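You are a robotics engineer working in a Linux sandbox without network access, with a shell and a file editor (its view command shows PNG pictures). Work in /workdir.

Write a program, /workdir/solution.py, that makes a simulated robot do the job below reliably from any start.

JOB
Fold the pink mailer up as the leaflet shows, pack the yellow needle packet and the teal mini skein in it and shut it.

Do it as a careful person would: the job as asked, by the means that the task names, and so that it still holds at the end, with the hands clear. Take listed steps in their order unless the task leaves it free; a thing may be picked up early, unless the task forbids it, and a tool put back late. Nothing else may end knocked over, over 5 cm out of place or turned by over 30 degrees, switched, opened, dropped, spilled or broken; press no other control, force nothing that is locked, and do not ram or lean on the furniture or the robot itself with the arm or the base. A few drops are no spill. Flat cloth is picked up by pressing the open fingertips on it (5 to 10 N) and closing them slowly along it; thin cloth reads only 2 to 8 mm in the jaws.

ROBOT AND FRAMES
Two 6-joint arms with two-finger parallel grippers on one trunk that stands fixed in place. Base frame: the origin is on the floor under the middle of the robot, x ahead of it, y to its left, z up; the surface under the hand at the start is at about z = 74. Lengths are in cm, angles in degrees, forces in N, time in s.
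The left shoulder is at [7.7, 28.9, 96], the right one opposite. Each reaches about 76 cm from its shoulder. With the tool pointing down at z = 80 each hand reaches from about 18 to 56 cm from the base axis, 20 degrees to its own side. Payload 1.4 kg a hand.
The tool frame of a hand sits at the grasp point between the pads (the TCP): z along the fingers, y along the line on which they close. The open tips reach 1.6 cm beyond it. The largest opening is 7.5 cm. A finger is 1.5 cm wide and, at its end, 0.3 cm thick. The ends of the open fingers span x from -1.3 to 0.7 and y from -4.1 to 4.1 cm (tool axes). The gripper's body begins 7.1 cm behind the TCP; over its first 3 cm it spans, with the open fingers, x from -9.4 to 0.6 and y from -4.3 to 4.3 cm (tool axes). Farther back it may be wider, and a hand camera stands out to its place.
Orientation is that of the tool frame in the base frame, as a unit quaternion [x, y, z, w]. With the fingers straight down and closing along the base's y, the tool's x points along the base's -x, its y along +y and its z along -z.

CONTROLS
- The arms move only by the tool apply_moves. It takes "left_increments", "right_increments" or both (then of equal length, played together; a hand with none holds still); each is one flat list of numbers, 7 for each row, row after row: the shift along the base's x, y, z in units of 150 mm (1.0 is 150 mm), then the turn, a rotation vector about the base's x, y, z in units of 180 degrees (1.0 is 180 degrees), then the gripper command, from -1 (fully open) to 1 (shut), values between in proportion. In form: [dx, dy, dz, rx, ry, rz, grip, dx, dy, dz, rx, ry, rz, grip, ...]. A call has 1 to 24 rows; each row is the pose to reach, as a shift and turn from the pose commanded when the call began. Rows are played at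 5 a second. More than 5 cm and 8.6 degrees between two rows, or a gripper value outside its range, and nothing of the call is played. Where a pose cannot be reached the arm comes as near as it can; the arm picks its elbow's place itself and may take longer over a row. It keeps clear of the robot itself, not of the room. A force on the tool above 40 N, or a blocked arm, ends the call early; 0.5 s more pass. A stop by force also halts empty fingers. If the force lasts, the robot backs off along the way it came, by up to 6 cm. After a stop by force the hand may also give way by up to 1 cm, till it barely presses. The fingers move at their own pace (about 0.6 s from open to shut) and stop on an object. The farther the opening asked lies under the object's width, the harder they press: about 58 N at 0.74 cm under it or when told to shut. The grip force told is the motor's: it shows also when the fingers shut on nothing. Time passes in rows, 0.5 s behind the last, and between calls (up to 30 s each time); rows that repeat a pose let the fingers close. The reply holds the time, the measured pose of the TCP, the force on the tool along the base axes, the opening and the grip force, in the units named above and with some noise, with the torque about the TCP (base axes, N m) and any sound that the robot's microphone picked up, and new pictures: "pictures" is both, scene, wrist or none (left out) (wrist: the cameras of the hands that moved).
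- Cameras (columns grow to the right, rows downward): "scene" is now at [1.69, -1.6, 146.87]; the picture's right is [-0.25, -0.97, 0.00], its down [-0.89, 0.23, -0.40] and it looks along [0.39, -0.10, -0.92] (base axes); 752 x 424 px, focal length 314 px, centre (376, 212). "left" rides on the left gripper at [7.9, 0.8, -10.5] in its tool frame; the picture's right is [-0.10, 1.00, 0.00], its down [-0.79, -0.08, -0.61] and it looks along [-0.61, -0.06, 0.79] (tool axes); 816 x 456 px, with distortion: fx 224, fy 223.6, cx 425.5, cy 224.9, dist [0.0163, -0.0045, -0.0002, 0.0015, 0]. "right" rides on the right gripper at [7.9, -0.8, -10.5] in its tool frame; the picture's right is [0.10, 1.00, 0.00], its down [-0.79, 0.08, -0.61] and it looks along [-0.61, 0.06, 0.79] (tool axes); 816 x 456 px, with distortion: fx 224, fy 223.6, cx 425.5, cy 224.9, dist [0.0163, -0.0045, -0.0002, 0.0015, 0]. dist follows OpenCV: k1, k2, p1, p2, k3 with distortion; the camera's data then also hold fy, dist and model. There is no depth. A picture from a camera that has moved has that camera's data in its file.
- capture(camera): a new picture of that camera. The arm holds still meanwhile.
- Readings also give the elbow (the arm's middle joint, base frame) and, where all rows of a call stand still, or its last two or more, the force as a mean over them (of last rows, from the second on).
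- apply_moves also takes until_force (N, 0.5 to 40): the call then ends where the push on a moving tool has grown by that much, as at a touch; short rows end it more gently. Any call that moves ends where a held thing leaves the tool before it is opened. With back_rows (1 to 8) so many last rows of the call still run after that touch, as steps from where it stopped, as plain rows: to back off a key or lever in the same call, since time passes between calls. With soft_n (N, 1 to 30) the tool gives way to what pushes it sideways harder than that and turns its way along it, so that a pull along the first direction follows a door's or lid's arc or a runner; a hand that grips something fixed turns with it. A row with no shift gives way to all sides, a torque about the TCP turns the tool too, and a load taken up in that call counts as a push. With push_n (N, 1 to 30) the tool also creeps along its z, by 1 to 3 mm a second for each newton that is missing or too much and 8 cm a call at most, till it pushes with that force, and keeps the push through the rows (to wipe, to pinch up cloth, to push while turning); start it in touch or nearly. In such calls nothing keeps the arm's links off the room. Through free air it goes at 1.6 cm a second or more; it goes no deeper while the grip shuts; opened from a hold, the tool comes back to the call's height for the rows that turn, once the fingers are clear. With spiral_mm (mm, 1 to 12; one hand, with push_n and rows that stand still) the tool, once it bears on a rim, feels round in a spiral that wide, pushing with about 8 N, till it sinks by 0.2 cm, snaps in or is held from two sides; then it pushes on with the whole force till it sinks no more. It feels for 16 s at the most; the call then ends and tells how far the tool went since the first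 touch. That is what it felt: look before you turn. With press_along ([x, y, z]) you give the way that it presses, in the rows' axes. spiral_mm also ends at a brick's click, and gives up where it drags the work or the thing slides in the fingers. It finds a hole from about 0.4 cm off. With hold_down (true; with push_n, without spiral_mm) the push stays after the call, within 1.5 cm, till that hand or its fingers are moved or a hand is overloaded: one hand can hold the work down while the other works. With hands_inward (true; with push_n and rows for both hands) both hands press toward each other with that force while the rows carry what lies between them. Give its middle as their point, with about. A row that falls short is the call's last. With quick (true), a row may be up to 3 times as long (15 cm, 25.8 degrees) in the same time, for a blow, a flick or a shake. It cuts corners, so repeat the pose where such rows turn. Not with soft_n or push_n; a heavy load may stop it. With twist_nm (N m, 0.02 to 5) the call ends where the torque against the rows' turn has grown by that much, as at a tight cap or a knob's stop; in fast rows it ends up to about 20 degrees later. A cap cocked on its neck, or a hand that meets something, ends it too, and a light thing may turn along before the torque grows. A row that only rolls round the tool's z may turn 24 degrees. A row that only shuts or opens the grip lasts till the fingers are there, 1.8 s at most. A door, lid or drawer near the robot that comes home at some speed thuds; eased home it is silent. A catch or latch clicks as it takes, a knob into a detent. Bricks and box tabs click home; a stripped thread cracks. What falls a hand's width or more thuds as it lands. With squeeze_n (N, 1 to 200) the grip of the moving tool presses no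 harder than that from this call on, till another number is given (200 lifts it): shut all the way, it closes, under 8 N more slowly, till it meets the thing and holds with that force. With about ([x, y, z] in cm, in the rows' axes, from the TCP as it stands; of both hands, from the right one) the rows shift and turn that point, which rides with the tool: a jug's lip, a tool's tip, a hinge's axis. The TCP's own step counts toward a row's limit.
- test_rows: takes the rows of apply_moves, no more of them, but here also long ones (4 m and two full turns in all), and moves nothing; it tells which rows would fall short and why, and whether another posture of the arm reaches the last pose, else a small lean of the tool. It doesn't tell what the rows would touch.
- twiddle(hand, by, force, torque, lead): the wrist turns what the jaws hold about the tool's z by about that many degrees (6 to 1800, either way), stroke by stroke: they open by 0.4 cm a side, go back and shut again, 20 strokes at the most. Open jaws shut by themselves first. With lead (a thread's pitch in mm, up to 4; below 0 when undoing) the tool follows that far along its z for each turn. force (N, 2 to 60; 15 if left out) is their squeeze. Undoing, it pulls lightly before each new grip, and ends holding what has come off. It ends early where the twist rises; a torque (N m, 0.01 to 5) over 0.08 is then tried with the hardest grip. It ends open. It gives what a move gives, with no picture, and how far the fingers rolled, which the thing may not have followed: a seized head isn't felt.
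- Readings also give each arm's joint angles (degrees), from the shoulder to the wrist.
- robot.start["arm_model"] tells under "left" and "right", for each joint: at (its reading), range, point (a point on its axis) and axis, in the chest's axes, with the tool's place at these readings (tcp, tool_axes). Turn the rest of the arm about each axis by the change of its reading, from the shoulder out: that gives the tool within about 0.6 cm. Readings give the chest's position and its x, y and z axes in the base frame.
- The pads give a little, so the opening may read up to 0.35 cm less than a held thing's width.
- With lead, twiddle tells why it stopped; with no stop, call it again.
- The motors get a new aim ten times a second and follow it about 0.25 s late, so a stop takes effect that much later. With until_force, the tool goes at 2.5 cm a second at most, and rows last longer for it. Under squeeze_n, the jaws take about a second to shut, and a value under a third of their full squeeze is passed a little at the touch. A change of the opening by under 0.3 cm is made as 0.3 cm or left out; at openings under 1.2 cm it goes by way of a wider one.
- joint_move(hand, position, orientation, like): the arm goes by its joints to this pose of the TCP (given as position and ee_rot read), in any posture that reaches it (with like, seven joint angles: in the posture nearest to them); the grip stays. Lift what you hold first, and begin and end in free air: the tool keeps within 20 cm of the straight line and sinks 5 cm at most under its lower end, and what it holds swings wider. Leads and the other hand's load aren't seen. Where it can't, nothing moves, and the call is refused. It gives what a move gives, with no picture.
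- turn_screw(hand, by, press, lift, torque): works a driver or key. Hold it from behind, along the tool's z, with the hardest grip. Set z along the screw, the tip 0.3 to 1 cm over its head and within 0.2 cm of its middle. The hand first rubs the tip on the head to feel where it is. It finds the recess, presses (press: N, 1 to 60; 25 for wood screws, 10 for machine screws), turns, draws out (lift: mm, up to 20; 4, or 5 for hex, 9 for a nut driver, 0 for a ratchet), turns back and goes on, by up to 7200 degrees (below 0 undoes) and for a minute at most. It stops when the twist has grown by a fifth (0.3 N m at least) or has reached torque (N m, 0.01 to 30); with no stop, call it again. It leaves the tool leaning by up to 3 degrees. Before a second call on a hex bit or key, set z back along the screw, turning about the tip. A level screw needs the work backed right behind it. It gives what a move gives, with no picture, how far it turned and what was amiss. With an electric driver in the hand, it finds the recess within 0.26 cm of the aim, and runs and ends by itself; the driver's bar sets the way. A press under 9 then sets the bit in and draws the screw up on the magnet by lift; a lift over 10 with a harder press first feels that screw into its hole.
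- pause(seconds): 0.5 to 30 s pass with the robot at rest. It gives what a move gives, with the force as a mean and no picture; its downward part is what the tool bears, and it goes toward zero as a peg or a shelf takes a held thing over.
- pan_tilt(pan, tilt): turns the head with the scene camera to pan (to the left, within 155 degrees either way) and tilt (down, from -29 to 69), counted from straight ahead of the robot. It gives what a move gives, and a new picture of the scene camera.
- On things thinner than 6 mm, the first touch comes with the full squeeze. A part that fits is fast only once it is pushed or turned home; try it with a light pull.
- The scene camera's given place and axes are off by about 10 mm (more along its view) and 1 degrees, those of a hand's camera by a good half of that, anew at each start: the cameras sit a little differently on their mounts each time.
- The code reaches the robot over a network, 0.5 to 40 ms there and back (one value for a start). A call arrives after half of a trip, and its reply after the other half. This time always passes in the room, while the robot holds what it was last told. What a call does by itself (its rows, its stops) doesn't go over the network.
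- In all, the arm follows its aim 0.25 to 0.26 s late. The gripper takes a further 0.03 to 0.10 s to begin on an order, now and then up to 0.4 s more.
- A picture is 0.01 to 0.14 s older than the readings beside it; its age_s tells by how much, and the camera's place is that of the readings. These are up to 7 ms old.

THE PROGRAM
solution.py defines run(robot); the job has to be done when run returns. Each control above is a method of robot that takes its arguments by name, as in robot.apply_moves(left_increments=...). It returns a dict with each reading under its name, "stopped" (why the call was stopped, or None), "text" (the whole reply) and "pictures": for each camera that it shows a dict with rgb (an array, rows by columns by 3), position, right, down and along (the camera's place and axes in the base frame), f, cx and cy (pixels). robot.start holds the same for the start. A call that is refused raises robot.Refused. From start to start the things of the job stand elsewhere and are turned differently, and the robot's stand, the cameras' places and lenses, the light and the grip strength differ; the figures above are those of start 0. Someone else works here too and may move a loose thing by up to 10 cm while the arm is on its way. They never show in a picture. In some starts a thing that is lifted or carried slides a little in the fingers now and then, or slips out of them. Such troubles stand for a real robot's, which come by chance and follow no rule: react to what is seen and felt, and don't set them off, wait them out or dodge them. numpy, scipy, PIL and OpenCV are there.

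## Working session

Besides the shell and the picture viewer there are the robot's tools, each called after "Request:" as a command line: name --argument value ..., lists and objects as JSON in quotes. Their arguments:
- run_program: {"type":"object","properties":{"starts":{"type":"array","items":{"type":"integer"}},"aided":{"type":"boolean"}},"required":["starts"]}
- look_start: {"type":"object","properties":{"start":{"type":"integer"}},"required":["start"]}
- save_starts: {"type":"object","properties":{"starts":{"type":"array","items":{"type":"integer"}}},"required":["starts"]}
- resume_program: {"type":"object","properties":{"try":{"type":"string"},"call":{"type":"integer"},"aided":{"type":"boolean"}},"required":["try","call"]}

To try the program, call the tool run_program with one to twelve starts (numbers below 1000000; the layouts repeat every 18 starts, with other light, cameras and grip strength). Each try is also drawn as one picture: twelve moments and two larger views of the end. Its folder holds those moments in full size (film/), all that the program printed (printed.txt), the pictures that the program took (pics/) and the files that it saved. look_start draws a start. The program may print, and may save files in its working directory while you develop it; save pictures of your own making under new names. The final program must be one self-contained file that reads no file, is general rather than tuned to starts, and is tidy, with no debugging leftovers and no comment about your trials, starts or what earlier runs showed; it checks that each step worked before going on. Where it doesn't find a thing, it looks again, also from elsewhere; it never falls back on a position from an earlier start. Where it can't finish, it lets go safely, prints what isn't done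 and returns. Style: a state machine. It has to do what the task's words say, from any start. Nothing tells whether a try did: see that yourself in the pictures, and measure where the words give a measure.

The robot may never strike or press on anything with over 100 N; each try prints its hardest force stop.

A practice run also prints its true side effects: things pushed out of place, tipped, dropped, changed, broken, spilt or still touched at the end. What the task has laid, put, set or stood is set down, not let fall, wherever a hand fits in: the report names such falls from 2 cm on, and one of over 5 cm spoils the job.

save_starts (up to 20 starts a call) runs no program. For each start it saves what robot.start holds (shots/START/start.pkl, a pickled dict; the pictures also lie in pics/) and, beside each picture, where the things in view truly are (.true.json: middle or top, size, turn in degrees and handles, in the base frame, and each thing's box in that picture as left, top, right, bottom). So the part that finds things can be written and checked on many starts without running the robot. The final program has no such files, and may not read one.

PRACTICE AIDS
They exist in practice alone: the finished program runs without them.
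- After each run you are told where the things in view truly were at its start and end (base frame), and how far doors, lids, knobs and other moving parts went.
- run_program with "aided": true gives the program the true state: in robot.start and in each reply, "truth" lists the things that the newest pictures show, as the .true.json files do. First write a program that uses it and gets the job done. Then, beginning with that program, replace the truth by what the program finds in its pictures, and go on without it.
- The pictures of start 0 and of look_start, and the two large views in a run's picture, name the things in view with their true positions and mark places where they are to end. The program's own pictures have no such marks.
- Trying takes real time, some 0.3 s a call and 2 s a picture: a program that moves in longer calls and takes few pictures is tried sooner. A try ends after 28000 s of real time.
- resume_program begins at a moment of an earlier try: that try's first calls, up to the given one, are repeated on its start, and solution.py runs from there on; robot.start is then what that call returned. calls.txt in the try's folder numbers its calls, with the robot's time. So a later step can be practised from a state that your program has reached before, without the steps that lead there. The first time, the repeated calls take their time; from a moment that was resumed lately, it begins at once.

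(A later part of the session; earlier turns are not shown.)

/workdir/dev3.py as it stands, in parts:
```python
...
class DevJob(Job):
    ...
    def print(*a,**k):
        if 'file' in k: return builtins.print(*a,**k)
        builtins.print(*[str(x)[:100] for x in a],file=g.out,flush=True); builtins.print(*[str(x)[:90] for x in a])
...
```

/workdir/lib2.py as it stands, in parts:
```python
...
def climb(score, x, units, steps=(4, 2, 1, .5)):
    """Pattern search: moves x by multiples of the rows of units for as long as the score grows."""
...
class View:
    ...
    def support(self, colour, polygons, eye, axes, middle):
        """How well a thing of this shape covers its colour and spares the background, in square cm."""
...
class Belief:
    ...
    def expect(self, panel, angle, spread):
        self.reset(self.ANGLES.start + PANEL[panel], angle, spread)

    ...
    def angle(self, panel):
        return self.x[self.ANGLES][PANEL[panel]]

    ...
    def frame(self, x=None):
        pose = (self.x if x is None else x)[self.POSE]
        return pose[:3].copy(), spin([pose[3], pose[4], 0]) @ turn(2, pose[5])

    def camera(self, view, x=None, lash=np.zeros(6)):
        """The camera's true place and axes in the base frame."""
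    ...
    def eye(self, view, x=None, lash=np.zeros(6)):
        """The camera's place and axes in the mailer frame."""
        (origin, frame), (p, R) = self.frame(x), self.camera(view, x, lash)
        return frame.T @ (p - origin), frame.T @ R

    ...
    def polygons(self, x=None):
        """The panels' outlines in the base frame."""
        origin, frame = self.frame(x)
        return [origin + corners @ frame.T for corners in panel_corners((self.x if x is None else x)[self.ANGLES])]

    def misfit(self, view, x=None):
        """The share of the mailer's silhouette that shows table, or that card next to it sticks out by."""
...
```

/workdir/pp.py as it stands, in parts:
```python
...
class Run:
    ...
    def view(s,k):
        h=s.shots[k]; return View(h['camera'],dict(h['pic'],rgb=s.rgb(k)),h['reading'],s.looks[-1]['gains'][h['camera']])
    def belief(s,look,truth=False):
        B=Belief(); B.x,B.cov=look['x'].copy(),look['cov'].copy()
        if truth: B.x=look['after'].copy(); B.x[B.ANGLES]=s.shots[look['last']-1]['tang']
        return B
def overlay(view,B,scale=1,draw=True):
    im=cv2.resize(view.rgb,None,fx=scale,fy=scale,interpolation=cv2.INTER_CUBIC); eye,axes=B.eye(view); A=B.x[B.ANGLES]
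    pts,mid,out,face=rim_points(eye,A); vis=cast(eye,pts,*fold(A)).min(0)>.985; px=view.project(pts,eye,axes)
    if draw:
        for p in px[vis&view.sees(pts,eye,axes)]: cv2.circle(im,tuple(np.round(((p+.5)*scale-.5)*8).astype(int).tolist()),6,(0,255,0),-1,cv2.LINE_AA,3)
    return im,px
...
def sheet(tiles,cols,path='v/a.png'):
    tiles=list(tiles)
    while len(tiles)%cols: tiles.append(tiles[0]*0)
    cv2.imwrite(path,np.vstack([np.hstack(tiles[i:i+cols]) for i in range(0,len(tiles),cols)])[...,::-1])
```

```bash
cd /workdir && cat pp.py; cat lib1.py | sed -n 1,198p; cat c.sh lg.sh sm.sh
```

```text
# helpers for offline work on a run's data.pkl
import pickle,glob,json,os
from job import *
np.set_printoptions(precision=1,suppress=True,linewidth=200)
class Run:
    def __init__(s,name):
        s.dir=glob.glob(f'runs/{name}*')[0]; s.__dict__.update(pickle.load(open(s.dir+'/data.pkl','rb'))); s.files=None
    def rgb(s,k):
        if s.files is None:
            f=s.dir+'/keys.pkl'
            if not os.path.exists(f): pickle.dump({int(cv2.imread(p)[::7,::7].sum()):p for p in glob.glob(s.dir+'/pics/*.png')},open(f,'wb'))
            s.files=pickle.load(open(f,'rb'))
        return cv2.imread(s.files[s.shots[k]['key']])[...,::-1].copy()
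    def view(s,k):
        h=s.shots[k]; return View(h['camera'],dict(h['pic'],rgb=s.rgb(k)),h['reading'],s.looks[-1]['gains'][h['camera']])
    def belief(s,look,truth=False):
        B=Belief(); B.x,B.cov=look['x'].copy(),look['cov'].copy()
        if truth: B.x=look['after'].copy(); B.x[B.ANGLES]=s.shots[look['last']-1]['tang']
        return B
def overlay(view,B,scale=1,draw=True):
    im=cv2.resize(view.rgb,None,fx=scale,fy=scale,interpolation=cv2.INTER_CUBIC); eye,axes=B.eye(view); A=B.x[B.ANGLES]
    pts,mid,out,face=rim_points(eye,A); vis=cast(eye,pts,*fold(A)).min(0)>.985; px=view.project(pts,eye,axes)
    if draw:
        for p in px[vis&view.sees(pts,eye,axes)]: cv2.circle(im,tuple(np.round(((p+.5)*scale-.5)*8).astype(int).tolist()),6,(0,255,0),-1,cv2.LINE_AA,3)
    return im,px
def crop(view,B,size=460,draw=True,pad=10):
    _,px=overlay(view,B); lo=np.maximum(px.min(0)-pad,0); hi=np.minimum(px.max(0)+pad,view.rgb.shape[1::-1]); sc=size/max(hi-lo)
    im=overlay(view,B,sc,draw)[0]; a,b=(lo*sc).astype(int),(hi*sc).astype(int); im=im[a[1]:b[1],a[0]:b[0]][:size,:size]
    out=np.zeros((size,size,3),'u1'); out[:im.shape[0],:im.shape[1]]=im; return out
def sheet(tiles,cols,path='v/a.png'):
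    tiles=list(tiles)
    while len(tiles)%cols: tiles.append(tiles[0]*0)
    cv2.imwrite(path,np.vstack([np.hstack(tiles[i:i+cols]) for i in range(0,len(tiles),cols)])[...,::-1])
import collections
import copy
import functools
import itertools
import re

import cv2
import numpy as np
from scipy.spatial.transform import Rotation as Rot

# ---------------------------------------------------------------- geometry

TABLE = 74.0
SIGN = {'left': 1, 'right': -1}
OTHER = {'left': 'right', 'right': 'left'}
DOWN = np.diag([-1., 1., -1.])
JOINT_LOW = np.array([-148., -88., 2., -88., 2., -118.])
JOINT_HIGH = np.array([173., 118., 175., 88., 178., 118.])


def turn(axis, degrees):
    """Rotation matrix about x (0), y (1) or z (2)."""
    c, s = np.cos(np.radians(degrees)), np.sin(np.radians(degrees))
    return np.array([[[1, 0, 0], [0, c, -s], [0, s, c]],
                     [[c, 0, s], [0, 1, 0], [-s, 0, c]],
                     [[c, -s, 0], [s, c, 0], [0, 0, 1]]][axis], float)


def spin(vector):
    """Rotation matrix of a rotation vector in degrees."""
    return cv2.Rodrigues(np.radians(np.asarray(vector, float)))[0]


def between(first, second):
    """Rotation vector, in degrees, that takes one orientation to another."""
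    return np.degrees(Rot.from_matrix(second @ first.T).as_rotvec())


def unit(vector):
    vector = np.asarray(vector, float)
    return vector / (np.linalg.norm(vector, axis=-1, keepdims=True) + 1e-12)


def wrap(degrees):
    return (degrees + 180.) % 360. - 180.


def chain(side, q):
    """TCP position and orientation, and each joint's point and axis."""
    s = SIGN[side]
    links = [(2, 0, 0), (0, 0, 26.4), (24.5, 0, 6), (0, 0, -7.4), (0, 0, 0), (-4.4, 0, -16.63)]
    joints = [(2, -s, 0), (1, 1, 0), (1, 1, 90), (1, 1, 90), (0, s, 90), (2, s, 0)]
    p, R, points, axes = np.array([6., 30. * s, 96.]), np.eye(3), [], []
    for angle, link, (axis, sense, zero) in zip(q, links, joints):
        points.append(p)
        axes.append(sense * R[:, axis])
        R = R @ turn(axis, sense * (angle - zero))
        p = p + R @ link
    return p, R @ DOWN, np.array(points), np.array(axes)


def forward(side, q):
    return chain(side, q)[:2]


def inverse(side, p, R):
    """Joint angles for a TCP pose, elbow up; None if it is too far away."""
    s = SIGN[side]
    wrist = p - 4.4 * R[:, 0] - 16.63 * R[:, 2] - [6, 30 * s, 96]
    azimuth = np.degrees(np.arctan2(wrist[1], wrist[0]))
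    local = turn(2, -azimuth) @ R
    z = local[:, 2]
    sway = np.degrees(np.arcsin(np.clip(z[1], -1, 1)))
    pitch = np.arctan2(z[0], z[2]) % (2 * np.pi)
    out = np.hypot(wrist[0], wrist[1]) - 2 - 7.4 * np.sin(pitch)
    up = wrist[2] - 7.4 * np.cos(pitch)
    upper, fore = 26.4, np.hypot(24.5, 6)
    cosine = (out ** 2 + up ** 2 - upper ** 2 - fore ** 2) / (2 * upper * fore)
    if abs(cosine) > 1:
        return None
    bend = np.arccos(cosine)
    shoulder = np.degrees(np.arctan2(out, up) - np.arctan2(fore * np.sin(bend), upper + fore * cosine))
    elbow = np.degrees(bend + np.arctan2(6, 24.5))
    rest = (turn(1, np.degrees(pitch) - 180) @ turn(0, sway)).T @ local @ DOWN
    roll = np.degrees(np.arctan2(rest[1, 0], rest[0, 0]))
    return np.array([-s * azimuth, shoulder, elbow, np.degrees(pitch) - shoulder - elbow, 90 + s * sway, s * roll])


def joint_margin(q):
    return -99. if q is None else float(np.min(np.r_[q - JOINT_LOW, JOINT_HIGH - q]))


# ---------------------------------------------------------------- the mailer
# Mailer frame: u to the right, v toward the lid, z up from the table, origin under the middle of the base.

CARD = 0.29


def mirrored(outline):
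    return [(-u, v) for u, v in outline[::-1]]


def cut_blank():
    """Panels as name: (parent, point on the crease, direction away from the crease, outline)."""
    panels = {}
    for name, parent, crease, away, half in (
            ('base', None, 0, 1, [(9.33, -5.9), (9.33, 5.9)]),
            ('front', 'base', -5.9, -1, [(.45, -11.15), (.95, -11.6), (1.1, -12.16), (9, -12.16), (9, -5.9)]),
            ('back', 'base', 5.9, 1, [(9, 5.9), (9, 12.21)]),
            ('lid', 'back', 12.21, 1, [(8.2, 12.21), (8.2, 23.64)]),
            ('flap', 'lid', 23.64, 1, [(7.9, 23.64), (7.65, 27.8), (7.1, 28.85), (6.1, 29.3)])):
        panels[name] = (parent, (0, crease), (0, away), half + mirrored(half))
    ear = [(9, 6.2), (14.15, 6.2), (14.55, 6.6), (14.55, 10.4), (12, 11.8), (9, 11.95)]
    wing = [(8.2, 12.4), (10, 13), (11.5, 14.05), (12.7, 15.5), (13.68, 17.35), (13.68, 20.9), (8.2, 23.05)]
    for side, s in (('right', 1), ('left', -1)):
        for name, parent, crease, outline in (
                ('front ear', 'front', 9, [(u, -v) for u, v in ear[::-1]]),
                ('back ear', 'back', 9, ear),
                ('outer', 'base', 9.33, [(9.33, -6), (15.63, -6), (15.63, 6), (9.33, 6)]),
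                ('top', side + ' outer', 15.63, [(15.63, -5.6), (16.33, -5.6), (16.33, 5.6), (15.63, 5.6)]),
                ('inner', side + ' top', 16.33, [(16.33, -5.6), (22.4, -5.3), (22.4, 5.3), (16.33, 5.6)]),
                ('wing', 'lid', 8.2, wing)):
            panels[side + ' ' + name] = (parent, (s * crease, 0), (s, 0), outline if s > 0 else mirrored(outline))
    return panels


PANELS = cut_blank()
PANEL = {name: i for i, name in enumerate(PANELS)}
OUTLINES = [np.c_[outline, np.zeros(len(outline))] for _, _, _, outline in PANELS.values()]


def fold(angles):
    """Each panel's rotation and shift from the flat blank's coordinates to the mailer frame."""
    turns, shifts = [np.eye(3)], [np.array([0, 0, CARD / 2])]
    for angle, (parent, crease, (x, y), _) in zip(np.radians(angles[1:]), list(PANELS.values())[1:]):
        c, s = np.cos(angle), np.sin(angle)
        R = np.array([[c * x * x + y * y, 0, -s * x], [0, c * y * y + x * x, -s * y], [s * x, s * y, c]])
        point, k = np.array([*crease, 0.]), PANEL[parent]
        turns.append(turns[k] @ R)
        shifts.append(shifts[k] + turns[k] @ (point - R @ point))
    return np.array(turns), np.array(shifts)


def panel_corners(angles):
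    """Each panel's outline in the mailer frame."""
    return [outline @ R.T + shift for outline, R, shift in zip(OUTLINES, *fold(angles))]


def sample_outlines(spacing=0.6):
    rows = []
    for i, (_, _, _, outline) in enumerate(PANELS.values()):
        corners = np.array(outline, float)
        for a, b in zip(corners, np.roll(corners, -1, 0)):
            count, along = max(1, int(np.linalg.norm(b - a) / spacing)), unit(b - a)
            rows += [(i, *(a + (b - a) * (j + .5) / count), 0, along[1], -along[0], 0) for j in range(count)]
    rows = np.array(rows)
    return rows[:, 0].astype(int), rows[:, 1:4], rows[:, 4:7]


def raster_panels():
    masks = np.zeros((len(PANELS), 500, 500), np.uint8)
    for mask, (_, _, _, outline) in zip(masks, PANELS.values()):
        cv2.fillPoly(mask, [np.round((np.array(outline) + [25, 15]) * 160).astype(np.int32)], 1, shift=4)
    return masks > 0


def find_cut_edges():
    """Which outline points lie on a cut edge rather than on a crease."""
    joined = np.zeros((len(PANELS), len(PANELS)), bool)
    for i, (parent, *_) in enumerate(list(PANELS.values())[1:], 1):
        joined[i, PANEL[parent]] = joined[PANEL[parent], i] = True
    u, v = np.round(((RIM_POINT + .2 * RIM_NORMAL)[:, :2] + [25, 15]) * 10).astype(int).T
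    return ~np.any(PANEL_MASKS[:, v, u] & joined[:, RIM_PANEL], 0)


RIM_PANEL, RIM_POINT, RIM_NORMAL = sample_outlines()
PANEL_MASKS = raster_panels()
RIM_CUT = find_cut_edges()


def cast(eye, points, turns, shifts):
    """Where the ray from the eye through each point meets each panel (1: at the point, inf: nowhere)."""
    start = np.einsum('pij,pi->pj', turns, eye - shifts)
    ray = (points - eye) @ turns
    t = -start[:, None, 2] / np.where(abs(ray[..., 2]) < 1e-9, 1e-9, ray[..., 2])
    cell = np.clip(np.round((start[:, None, :2] + t[..., None] * ray[..., :2] + [25, 15]) * 10), 0, 499).astype(int)
    inside = PANEL_MASKS[np.arange(len(turns))[:, None], cell[..., 1], cell[..., 0]]
    return np.where(inside & (t > 0), t, np.inf)


def rim_points(eye, angles, which=slice(None)):
    """Outline points on the faces toward the eye and in mid-card, their outward normals, the faces' normals."""
    turns, shifts = fold(angles)
    R = turns[RIM_PANEL[which]]
    middle = np.einsum('nij,nj->ni', R, RIM_POINT[which]) + shifts[RIM_PANEL[which]]
    face = R[:, :, 2] * np.sign(np.sum((eye - middle) * R[:, :, 2], 1))[:, None]
    return middle + face * CARD / 2, middle, np.einsum('nij,nj->ni', R, RIM_NORMAL[which]), face

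#!/bin/bash
./lg.sh $1 $2 $3 | grep -v -e withdraw -e pinch_up -e in_step -e '^  !' | sed -E 's/ e\[/ [/; s/stopped in row ([0-9]+) \([a-z]+ hand\): the held[^|]*\|?/SLIP\1/; s/heard: //' | cut -c1-${W:-150}
#!/bin/bash
# lg.sh RUN [from to]: summary or the calls in a range
f=$(ls runs/$1*/log.txt | head -1)
if [ -z "$2" ]; then grep -v '^ [0-9]' $f | cut -c1-${W:-210}; else awk -v a=$2 -v b=$3 '/^ [0-9]/{n=$1} /^== [0-9]/{n=$2+.5} n>=a&&n<=b' $f | cut -c1-${W:-190}; fi
#!/bin/bash
# sm.sh RUN...: only what is out of the ordinary (repeated states, troubles, BAD estimates), plus the last line
for d in $(for r in "$@"; do ls -d runs/$r*; done); do echo "#### $d"; python3 - $d/log.txt <<'P'
import sys,re,os
L=[re.sub(r' +',' ',re.sub(r' t=\d+','',l.rstrip())).replace('[ ','[') for l in open(sys.argv[1]) if not re.match(r' \d',l)]
B=[]
for l in L:
    if l.startswith('=='): B.append([l])
    elif B and not(l.startswith(' glance') or l.startswith(' calibrate')): B[-1].append(l)
key=lambda b:re.sub(r'^== \d+ ([^\[]*)\[.*',r'\1',b[0]).strip()
keys=[key(b) for b in B]; out=[]
for b,k in zip(B,keys):
    odd=os.environ.get('ALL') or keys.count(k)>1 and k!='align' or any(re.search('BAD|cut short|!|CRASH|Not done|Could not',l) for l in b[1:]) or b is B[-1]
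    if odd: out.append('\n'+' '.join(b).replace('== ','').replace(' review err',' ~').replace('the force on the tool passed its limit at','')[:int(os.environ.get('W',230))]+'\n')
    else: out.append(b[0].split()[1]+':'+k[:4]+k.partition(' ')[2][:1]+' ')
print(''.join(out).replace('\n\n','\n').strip())
P
done
```

```bash
cd /workdir && python3 - <<P
from pp import *
tiles=[]
for name in ('094_start44','094_start46','094_start47'):
    r=Run(name); L=[l for l in r.looks if l['state']==('shut',) and l['kind']=='glance'][0]
    v=r.view(L['first']); B=r.belief(L); print(name,B.x[B.POSE],B.x[B.ANGLES][[1,2,3,4]],B.misfit(v),r.shots[L['first']]['tpose'],r.shots[L['first']]['tang'][[1,2,3,4]])
    tiles.append(overlay(v,B,1)[0]); B.x=L['after']; print('   ',B.x[B.POSE],B.x[B.ANGLES][[1,2,3,4]],B.misfit(v),(L['after']-L['x'])[6:12],(L['after']-L['x'])[33:36]); tiles.append(overlay(v,B,1)[0])
sheet(tiles,2)
P
```

```text
094_start44 [ 37.1   0.5  74.    0.    0.1 -89.3] [89.5 89.4 -1.9 62.5] 0.15049791198201093 [ 37.    1.3 -90. ] [90.3 89.2 -1.5 60.4]
    [ 35.8   0.4  74.    0.    0.1 -88.3] [89.5 89.4 -1.8 62.5] 0.018130480011888838 [-0. -0.  0. -0.  0. -0.] [0. 0. 0.]
094_start46 [ 37.   -0.1  74.    0.    0.  -88.9] [89.5 89.7 -2.7 61.7] 0.0 [ 37.2   0.  -89. ] [90.3 89.2 -2.1 60. ]
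    [ 37.2  -0.1  74.    0.    0.  -88.9] [89.5 89.5 -2.3 61.6] 0.0 [ 0.   0.  -0.1  0.1 -0.   0. ] [-0. -0. -0.]
094_start47 [ 36.4   0.3  74.   -0.    0.1 -89. ] [89.5 90.  -4.9 61.4] 0.00587179905398793 [ 36.1   0.1 -89. ] [89.8 89.2 -3.6 59. ]
    [ 36.5   0.3  74.   -0.    0.1 -89. ] [89.5 89.7 -4.4 61.2] 0.005864147255253299 [ 0.  0. -0.  0. -0.  0.] [-0. -0. -0.]
```

View /workdir/v/a.png

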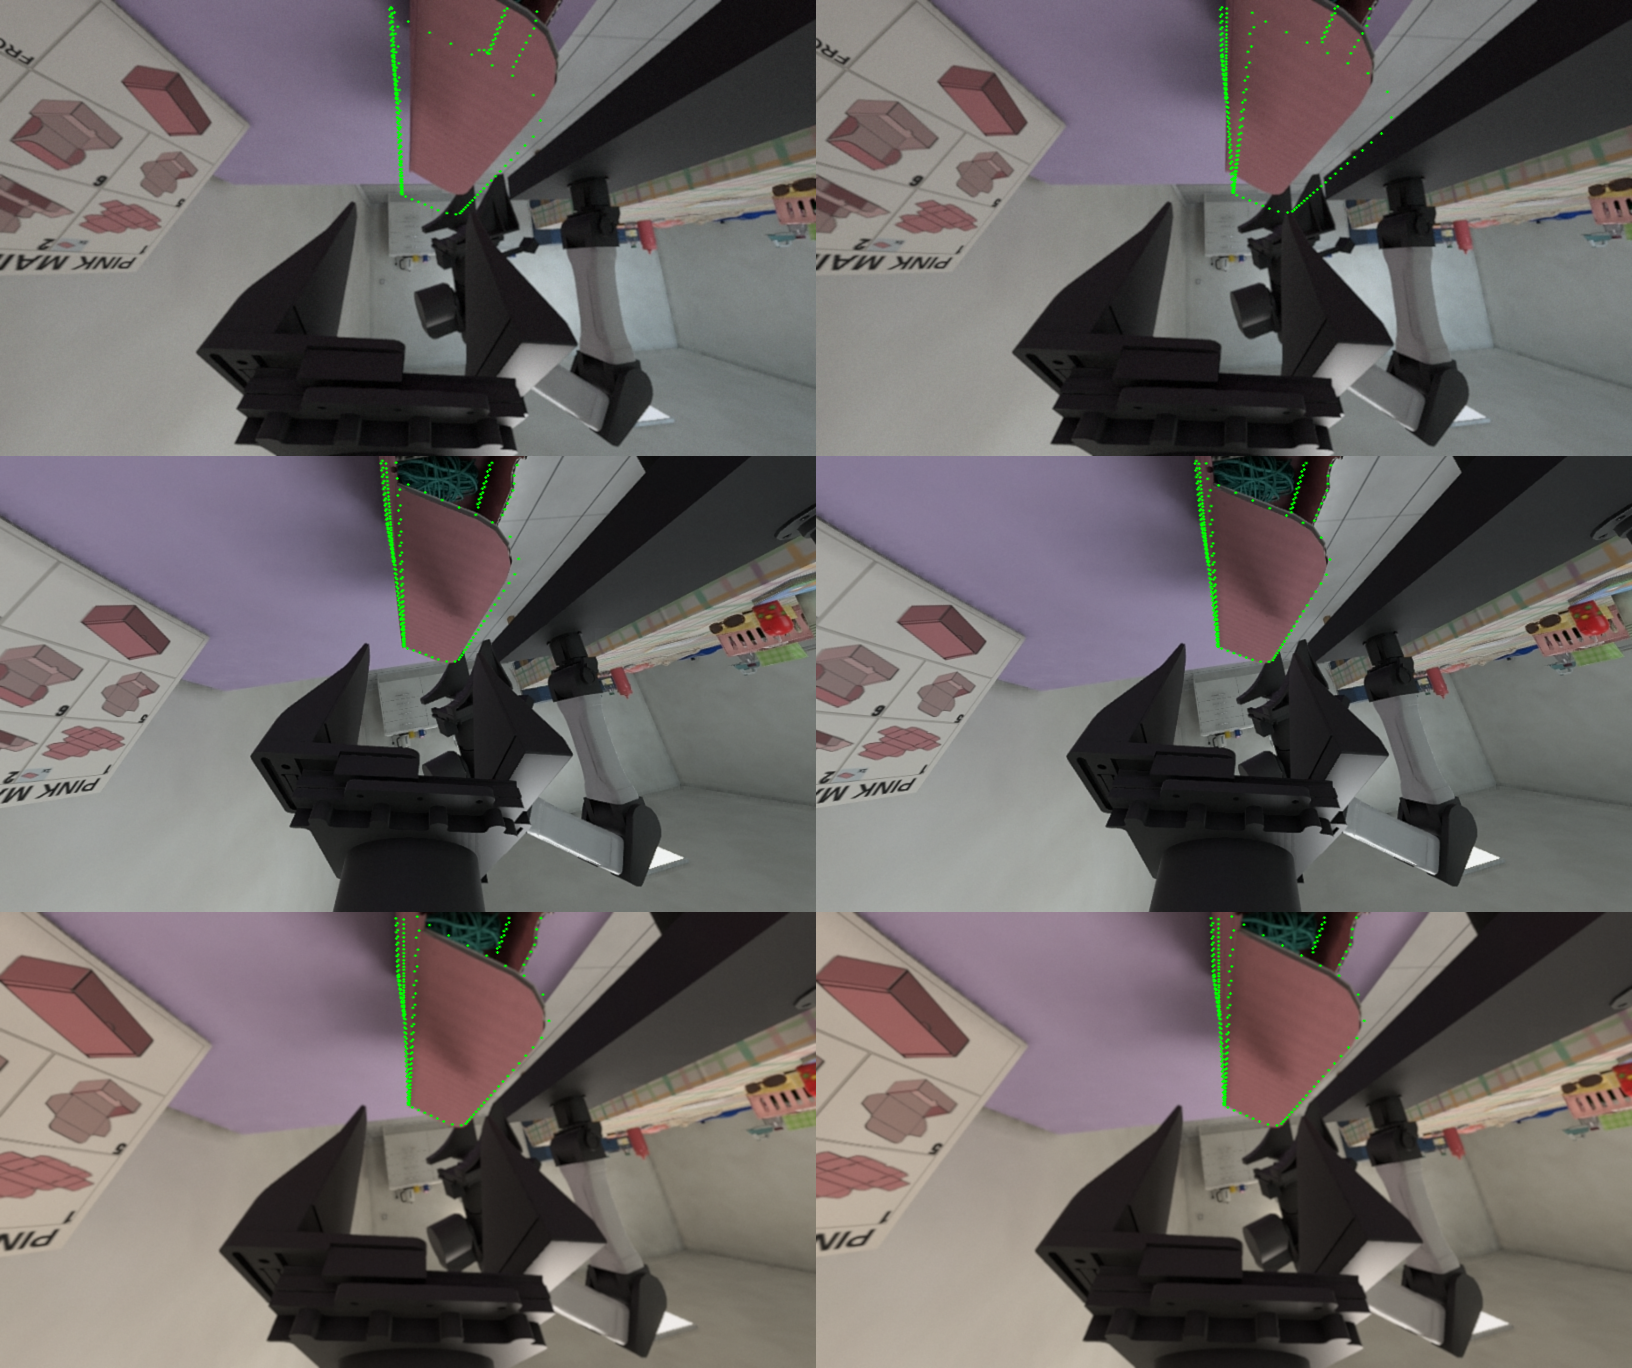

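```bash
cd /workdir && python3 - <<P
from pp import *
for name in ('094_start43','094_start44','094_start45','094_start46','094_start47','094_start48'):
    r=Run(name); L=[l for l in r.looks if l['state']==('shut',) and l['kind']=='glance'][0]
    h=r.shots[L['first']]; v=r.view(L['first']); B=r.belief(L)
    print(name,np.array(h['reading']['right_joint angles']),v.joints['right'],'off',B.x[6:12],'sh',B.x[33:36],'mount',B.x[18:24],h['pic'].get('age_s'),'misfit %.2f'%B.misfit(v))
P
grep -n "glance" runs/094_start44*/log.txt | cut -c1-150; grep -n "review" runs/094_start44*/log.txt | cut -c1-150
```

```text
094_start43 [ 30.2  46.9   0.   43.9  79.5  49.1 -60.5] [ 30.2  46.9  43.9  79.5  49.2 -60.5] off [-0.3  0.1  0.9  0.9  1.3  6.3] sh [ 0.8 -0.3  0.2] mount [ 0.1 -0.5  0.1  0.5  0.2  0.1] 0.024 misfit 0.01
094_start44 [ 28.2  53.    0.   33.7  86.7  49.5 -55. ] [ 28.2  52.9  33.9  86.6  49.5 -54.9] off [ 0.5 -0.3  1.  -7.8  0.2  1.3] sh [-2.3 -1.3  0.4] mount [-0.   0.8  0.7 -0.1  0.5 -0.5] 0.107 misfit 0.15
094_start45 [ 28.9  40.1   0.   53.9  71.7  54.  -53.5] [ 28.9  40.1  53.9  71.8  54.  -53.6] off [ 0.5  0.   0.4 -1.   0.  -0.1] sh [0.1 0.2 0.1] mount [ 0.9 -0.3  0.   0.4 -0.2 -0.8] 0.107 misfit 0.01
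094_start46 [ 27.7  49.    0.   39.4  85.   49.  -53.5] [ 27.7  49.1  39.2  85.2  49.  -53.5] off [ 0.2 -0.4  0.9 -1.7  1.5 -2.1] sh [-0.4  0.3  0.1] mount [ 0.   0.2 -1.1 -0.1  0.1 -0. ] 0.037 misfit 0.00
094_start47 [ 28.1  43.1   0.   49.4  77.6  50.3 -51.9] [ 28.1  43.2  49.3  77.6  50.2 -51.9] off [ 0.4 -0.   0.2 -0.5  1.2 -3.2] sh [ 0.3  0.5 -0. ] mount [-0.4 -0.   0.4 -0.5  0.1 -0.4] 0.089 misfit 0.01
094_start48 [ 27.2  53.3   0.   32.3  87.8  48.3 -54.2] [ 27.2  53.4  32.2  87.9  48.3 -54.2] off [-0.4 -0.4  0.8 -7.2  2.  -2.8] sh [-2.7 -0.1  0.2] mount [-0.7 -0.3  0.9 -0.6  0.3 -0.2] 0.108 misfit 0.04
52: glance err[-0.1 -0.6 0.5] 
62: glance err[-0.1 -0.7 0.5] 
72: glance err[ 0.1 -0.7 1.2] 
99: glance err[-0. -0.8 1. ] 
114: glance err[-0.1 -0.3 0.8] 
200: glance err[ 0.1 -0.7 1.2] 
221: glance err[ 0. -0.7 1.2] 
249: glance err[ 0.1 -0.7 0.7] 
263: glance err[ 0.1 -0.6 0.6] 
268: glance err[-0. -0.8 0.8] 
296: glance err[ 0.2 -0.8 0.3] 
302: glance err[ 0.4 -0.9 -0.6] 
316: glance err[ 0.2 -0.8 0.2] 
321: glance err[ 0.2 -0.9 1.3] 
334: glance err[ 0.2 -0.9 0.9] 
339: glance err[ 0.1 -0.7 0.2] 
356: glance err[ 0.2 -0.8 1. ] 
370: glance err[ 0.2 -0.8 1. ] 
381: BAD glance err[-1.2 -0.9 1.7] 
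396: glance err[ 0.3 -0.7 -0.3] 
407: glance err[ 0.2 -0.7 0.3] 
25: review err[ 0. -0.8 0.4] 
37: review err[ 0. -0.8 0.4] 
49: review err[-0. -0.8 0.4] 
59: review err[-0. -0.8 0.3] 
69: review err[-0. -0.8 1.1] 
96: review err[ 0. -0.9 0.8] 
110: review err[ 0.1 -0.7 0.7] 
142: review err[ 0. -0.7 0.7] 
165: review err[ 0. -0.7 0.7] 
187: review err[-0. -0.7 0.7] 
197: review err[ 0.1 -0.7 1.1] 
213: review err[ 0. -0.7 1. ] 
246: review err[ 0.1 -0.7 0.7] 
260: review err[ 0. -0.7 0.4] 
293: review err[ 0.2 -0.7 0.3] 
313: review err[ 0.2 -0.8 0.3] 
331: review err[ 0.2 -0.9 0.7] 
350: review err[ 0.2 -0.8 0.9] 
364: review err[ 0.2 -0.8 1. ] 
378: review err[ 0.1 -0.8 0.7] 
393: review err[ 0.2 -0.8 0. ] skein[ 2. -2.2 1. ] packet[ 2.6 -1.6 1. ]
404: review err[ 0.1 -0.8 0.3] skein[-0.6 -2.6 0. ]
415: review err[ 0.1 -0.8 0.7] RW=97/95 skein[-2.3 -2.3 -1. ]
```

```bash
cd /workdir && cat > t10.py <<'P'
# fits each joint's extra offset to the glance before the shut
from pp import *
import sys,copy
tiles=[]
for name in sys.argv[1:]:
  r=Run(name); Ls=[l for l in r.looks if l['state']==('shut',) and l['kind']=='glance']
  for L in Ls[:1]:
    v=r.view(L['first']); B=r.belief(L); B.expect('flap',B.angle('flap'),.5); B.expect('lid',B.angle('lid'),.5)
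    out=[]
    for j in range(6):
        best=(-9,0)
        for d in np.arange(-10,10.1,.5):
            x=B.x.copy(); x[6+j]+=d
            best=max(best,(v.support('card',B.polygons(x),*B.camera(v,x),B.frame()[0]),d))
        out.append('%d:%.1f(%.0f)'%(j,best[1],best[0]))
    def score(d):
        x=B.x.copy(); x[6:12]+=d; return v.support('card',B.polygons(x),*B.camera(v,x),B.frame()[0])-.3*d@d
    val,d=climb(score,np.zeros(6),np.eye(6),(2,1,.5,.25,.12))
    print(name,v.joints['right'],'base %.0f'%score(np.zeros(6)),*out,'| all',d,'%.0f'%val)
    B.x[6:12]+=d; tiles.append(overlay(v,B,1)[0])
sheet(tiles[:6],2)
P
python3 t10.py 094_start44 094_start48 094_start46 094_start43 094_start45 094_start47; ls runs | tail -40; python3 - <<P
from pp import *
r=Run('094_start44')
for l in r.log:
    if 466<=l['n']<=471: print(l['n'],l['tag'],l['hands']['right'][0])
for h in r.shots[-14:]:
    print(h['n'],h['camera'],h['pic']['age_s'],h['reading']['right_position'],h['reading']['right_joint angles'],h['reading']['right_force'],h['reading']['right_wrist_torque'])
P
```

```text
094_start44 [ 28.2  52.9  33.9  86.6  49.5 -54.9] base 282 0:-3.0(350) 1:-3.0(331) 2:-3.5(389) 3:-2.5(335) 4:5.0(339) 5:-6.5(316) | all [-0.8 -1.5 -2.   0.   0.  -0.1] 423
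094_start48 [ 27.2  53.4  32.2  87.9  48.3 -54.2] base 439 0:-1.0(451) 1:-1.0(479) 2:-1.0(471) 3:-0.5(452) 4:1.5(449) 5:-3.0(448) | all [-1.2 -1.9  0.8  0.  -1.4 -3.1] 502
094_start46 [ 27.7  49.1  39.2  85.2  49.  -53.5] base 326 0:0.0(326) 1:-0.5(326) 2:0.5(327) 3:0.5(334) 4:-0.5(326) 5:1.5(334) | all [-0.2 -0.6  0.2  0.2  0.8  1.8] 343
094_start43 [ 30.2  46.9  43.9  79.5  49.2 -60.5] base 361 0:0.0(361) 1:0.0(361) 2:0.5(375) 3:0.5(381) 4:0.0(361) 5:2.0(373) | all [ 0.  -0.1  0.2  0.   1.4  3.2] 383
094_start45 [ 28.9  40.1  53.9  71.8  54.  -53.6] base 360 0:0.0(360) 1:0.0(360) 2:0.5(367) 3:0.5(369) 4:-0.5(361) 5:1.0(368) | all [-0.1 -0.1  0.2  0.   1.4  3. ] 373
094_start47 [ 28.1  43.2  49.3  77.6  50.2 -51.9] base 386 0:0.0(386) 1:0.0(386) 2:0.5(388) 3:0.0(386) 4:0.5(387) 5:0.0(386) | all [-0.4 -0.4  0.5  0.   0.4  0.6] 402
076_start5
078_start4
078_start5
078_start8
078_start9
079_start20
079_start24
079_start29
079_start30
079_start31
080_start30
081_start30
082_start24
083_start30
083_start32
083_start33
083_start34
083_start35
084_start35
085_start36
085_start37
085_start38
085_start39
086_start40
086_start41
086_start42
087_start40
087_start42
088_start35
089_start39
090_start39
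091_start39
092_start39
093_start39
094_start43
094_start44
094_start45
094_start46
094_start47
094_start48
467 shut:13 [43.5 -0.5 96.8]
468 glance:2 [43.6 -0.3 97.2]
470 shut:15 [40.5 -0.5 91. ]
471 shut:16 [36.5 -0.7 88.2]
465 left 0.12 [31.4, -18.9, 89.27] [13.0, 7.0, 0.0, 118.4, 47.3, 72.8, 2.6] [-2.1, 0.5, -0.7] [-0.01, -0.04, -0.02]
466 right 0.11 [31.4, -18.9, 89.27] [13.0, 7.0, 0.0, 118.4, 47.3, 72.8, 2.6] [-2.1, 0.5, -0.7] [-0.01, -0.04, -0.02]
469 right 0.107 [43.79, -0.55, 96.76] [28.2, 53.0, 0.0, 33.7, 86.7, 49.5, -55.0] [2.3, 1.0, 1.4] [0.01, 0.02, 0.0]
481 scene 0.102 [30.36, -18.77, 89.28] [13.8, 4.6, 0.0, 121.1, 46.5, 73.0, 3.5] [2.2, 0.1, -0.5] [0.01, 0.02, 0.04]
482 left 0.117 [30.36, -18.77, 89.28] [13.8, 4.6, 0.0, 121.1, 46.5, 73.0, 3.5] [2.2, 0.1, -0.5] [0.01, 0.02, 0.04]
483 right 0.107 [30.36, -18.77, 89.28] [13.8, 4.6, 0.0, 121.1, 46.5, 73.0, 3.5] [2.2, 0.1, -0.5] [0.01, 0.02, 0.04]
486 right 0.105 [36.24, 0.42, 94.72] [36.1, 30.7, 0.0, 75.2, 63.0, 54.9, -50.4] [-2.1, -0.7, -0.8] [-0.02, -0.02, -0.01]
495 scene 0.095 [30.57, -17.65, 89.43] [16.0, 5.4, 0.0, 119.8, 46.4, 73.8, 6.1] [-1.2, 0.0, -0.8] [0.04, -0.02, 0.02]
496 left 0.11 [30.57, -17.65, 89.43] [16.0, 5.4, 0.0, 119.8, 46.4, 73.8, 6.1] [-1.2, 0.0, -0.8] [0.04, -0.02, 0.02]
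497 right 0.1 [30.57, -17.65, 89.43] [16.0, 5.4, 0.0, 119.8, 46.4, 73.8, 6.1] [-1.2, 0.0, -0.8] [0.04, -0.02, 0.02]
500 right 0.099 [34.0, -0.22, 88.78] [46.7, 9.3, 0.0, 123.3, 10.6, 77.9, -53.4] [-0.5, 0.2, 0.7] [-0.06, 0.06, 0.0]
509 scene 0.127 [33.04, -17.38, 89.48] [15.1, 10.4, 0.0, 114.0, 47.4, 73.2, 5.1] [0.1, 0.2, -1.2] [0.03, 0.01, 0.01]
510 left 0.108 [33.04, -17.38, 89.48] [15.1, 10.4, 0.0, 114.0, 47.4, 73.2, 5.1] [0.1, 0.2, -1.2] [0.03, 0.01, 0.01]
511 right 0.098 [33.04, -17.38, 89.48] [15.1, 10.4, 0.0, 114.0, 47.4, 73.2, 5.1] [0.1, 0.2, -1.2] [0.03, 0.01, 0.01]
```

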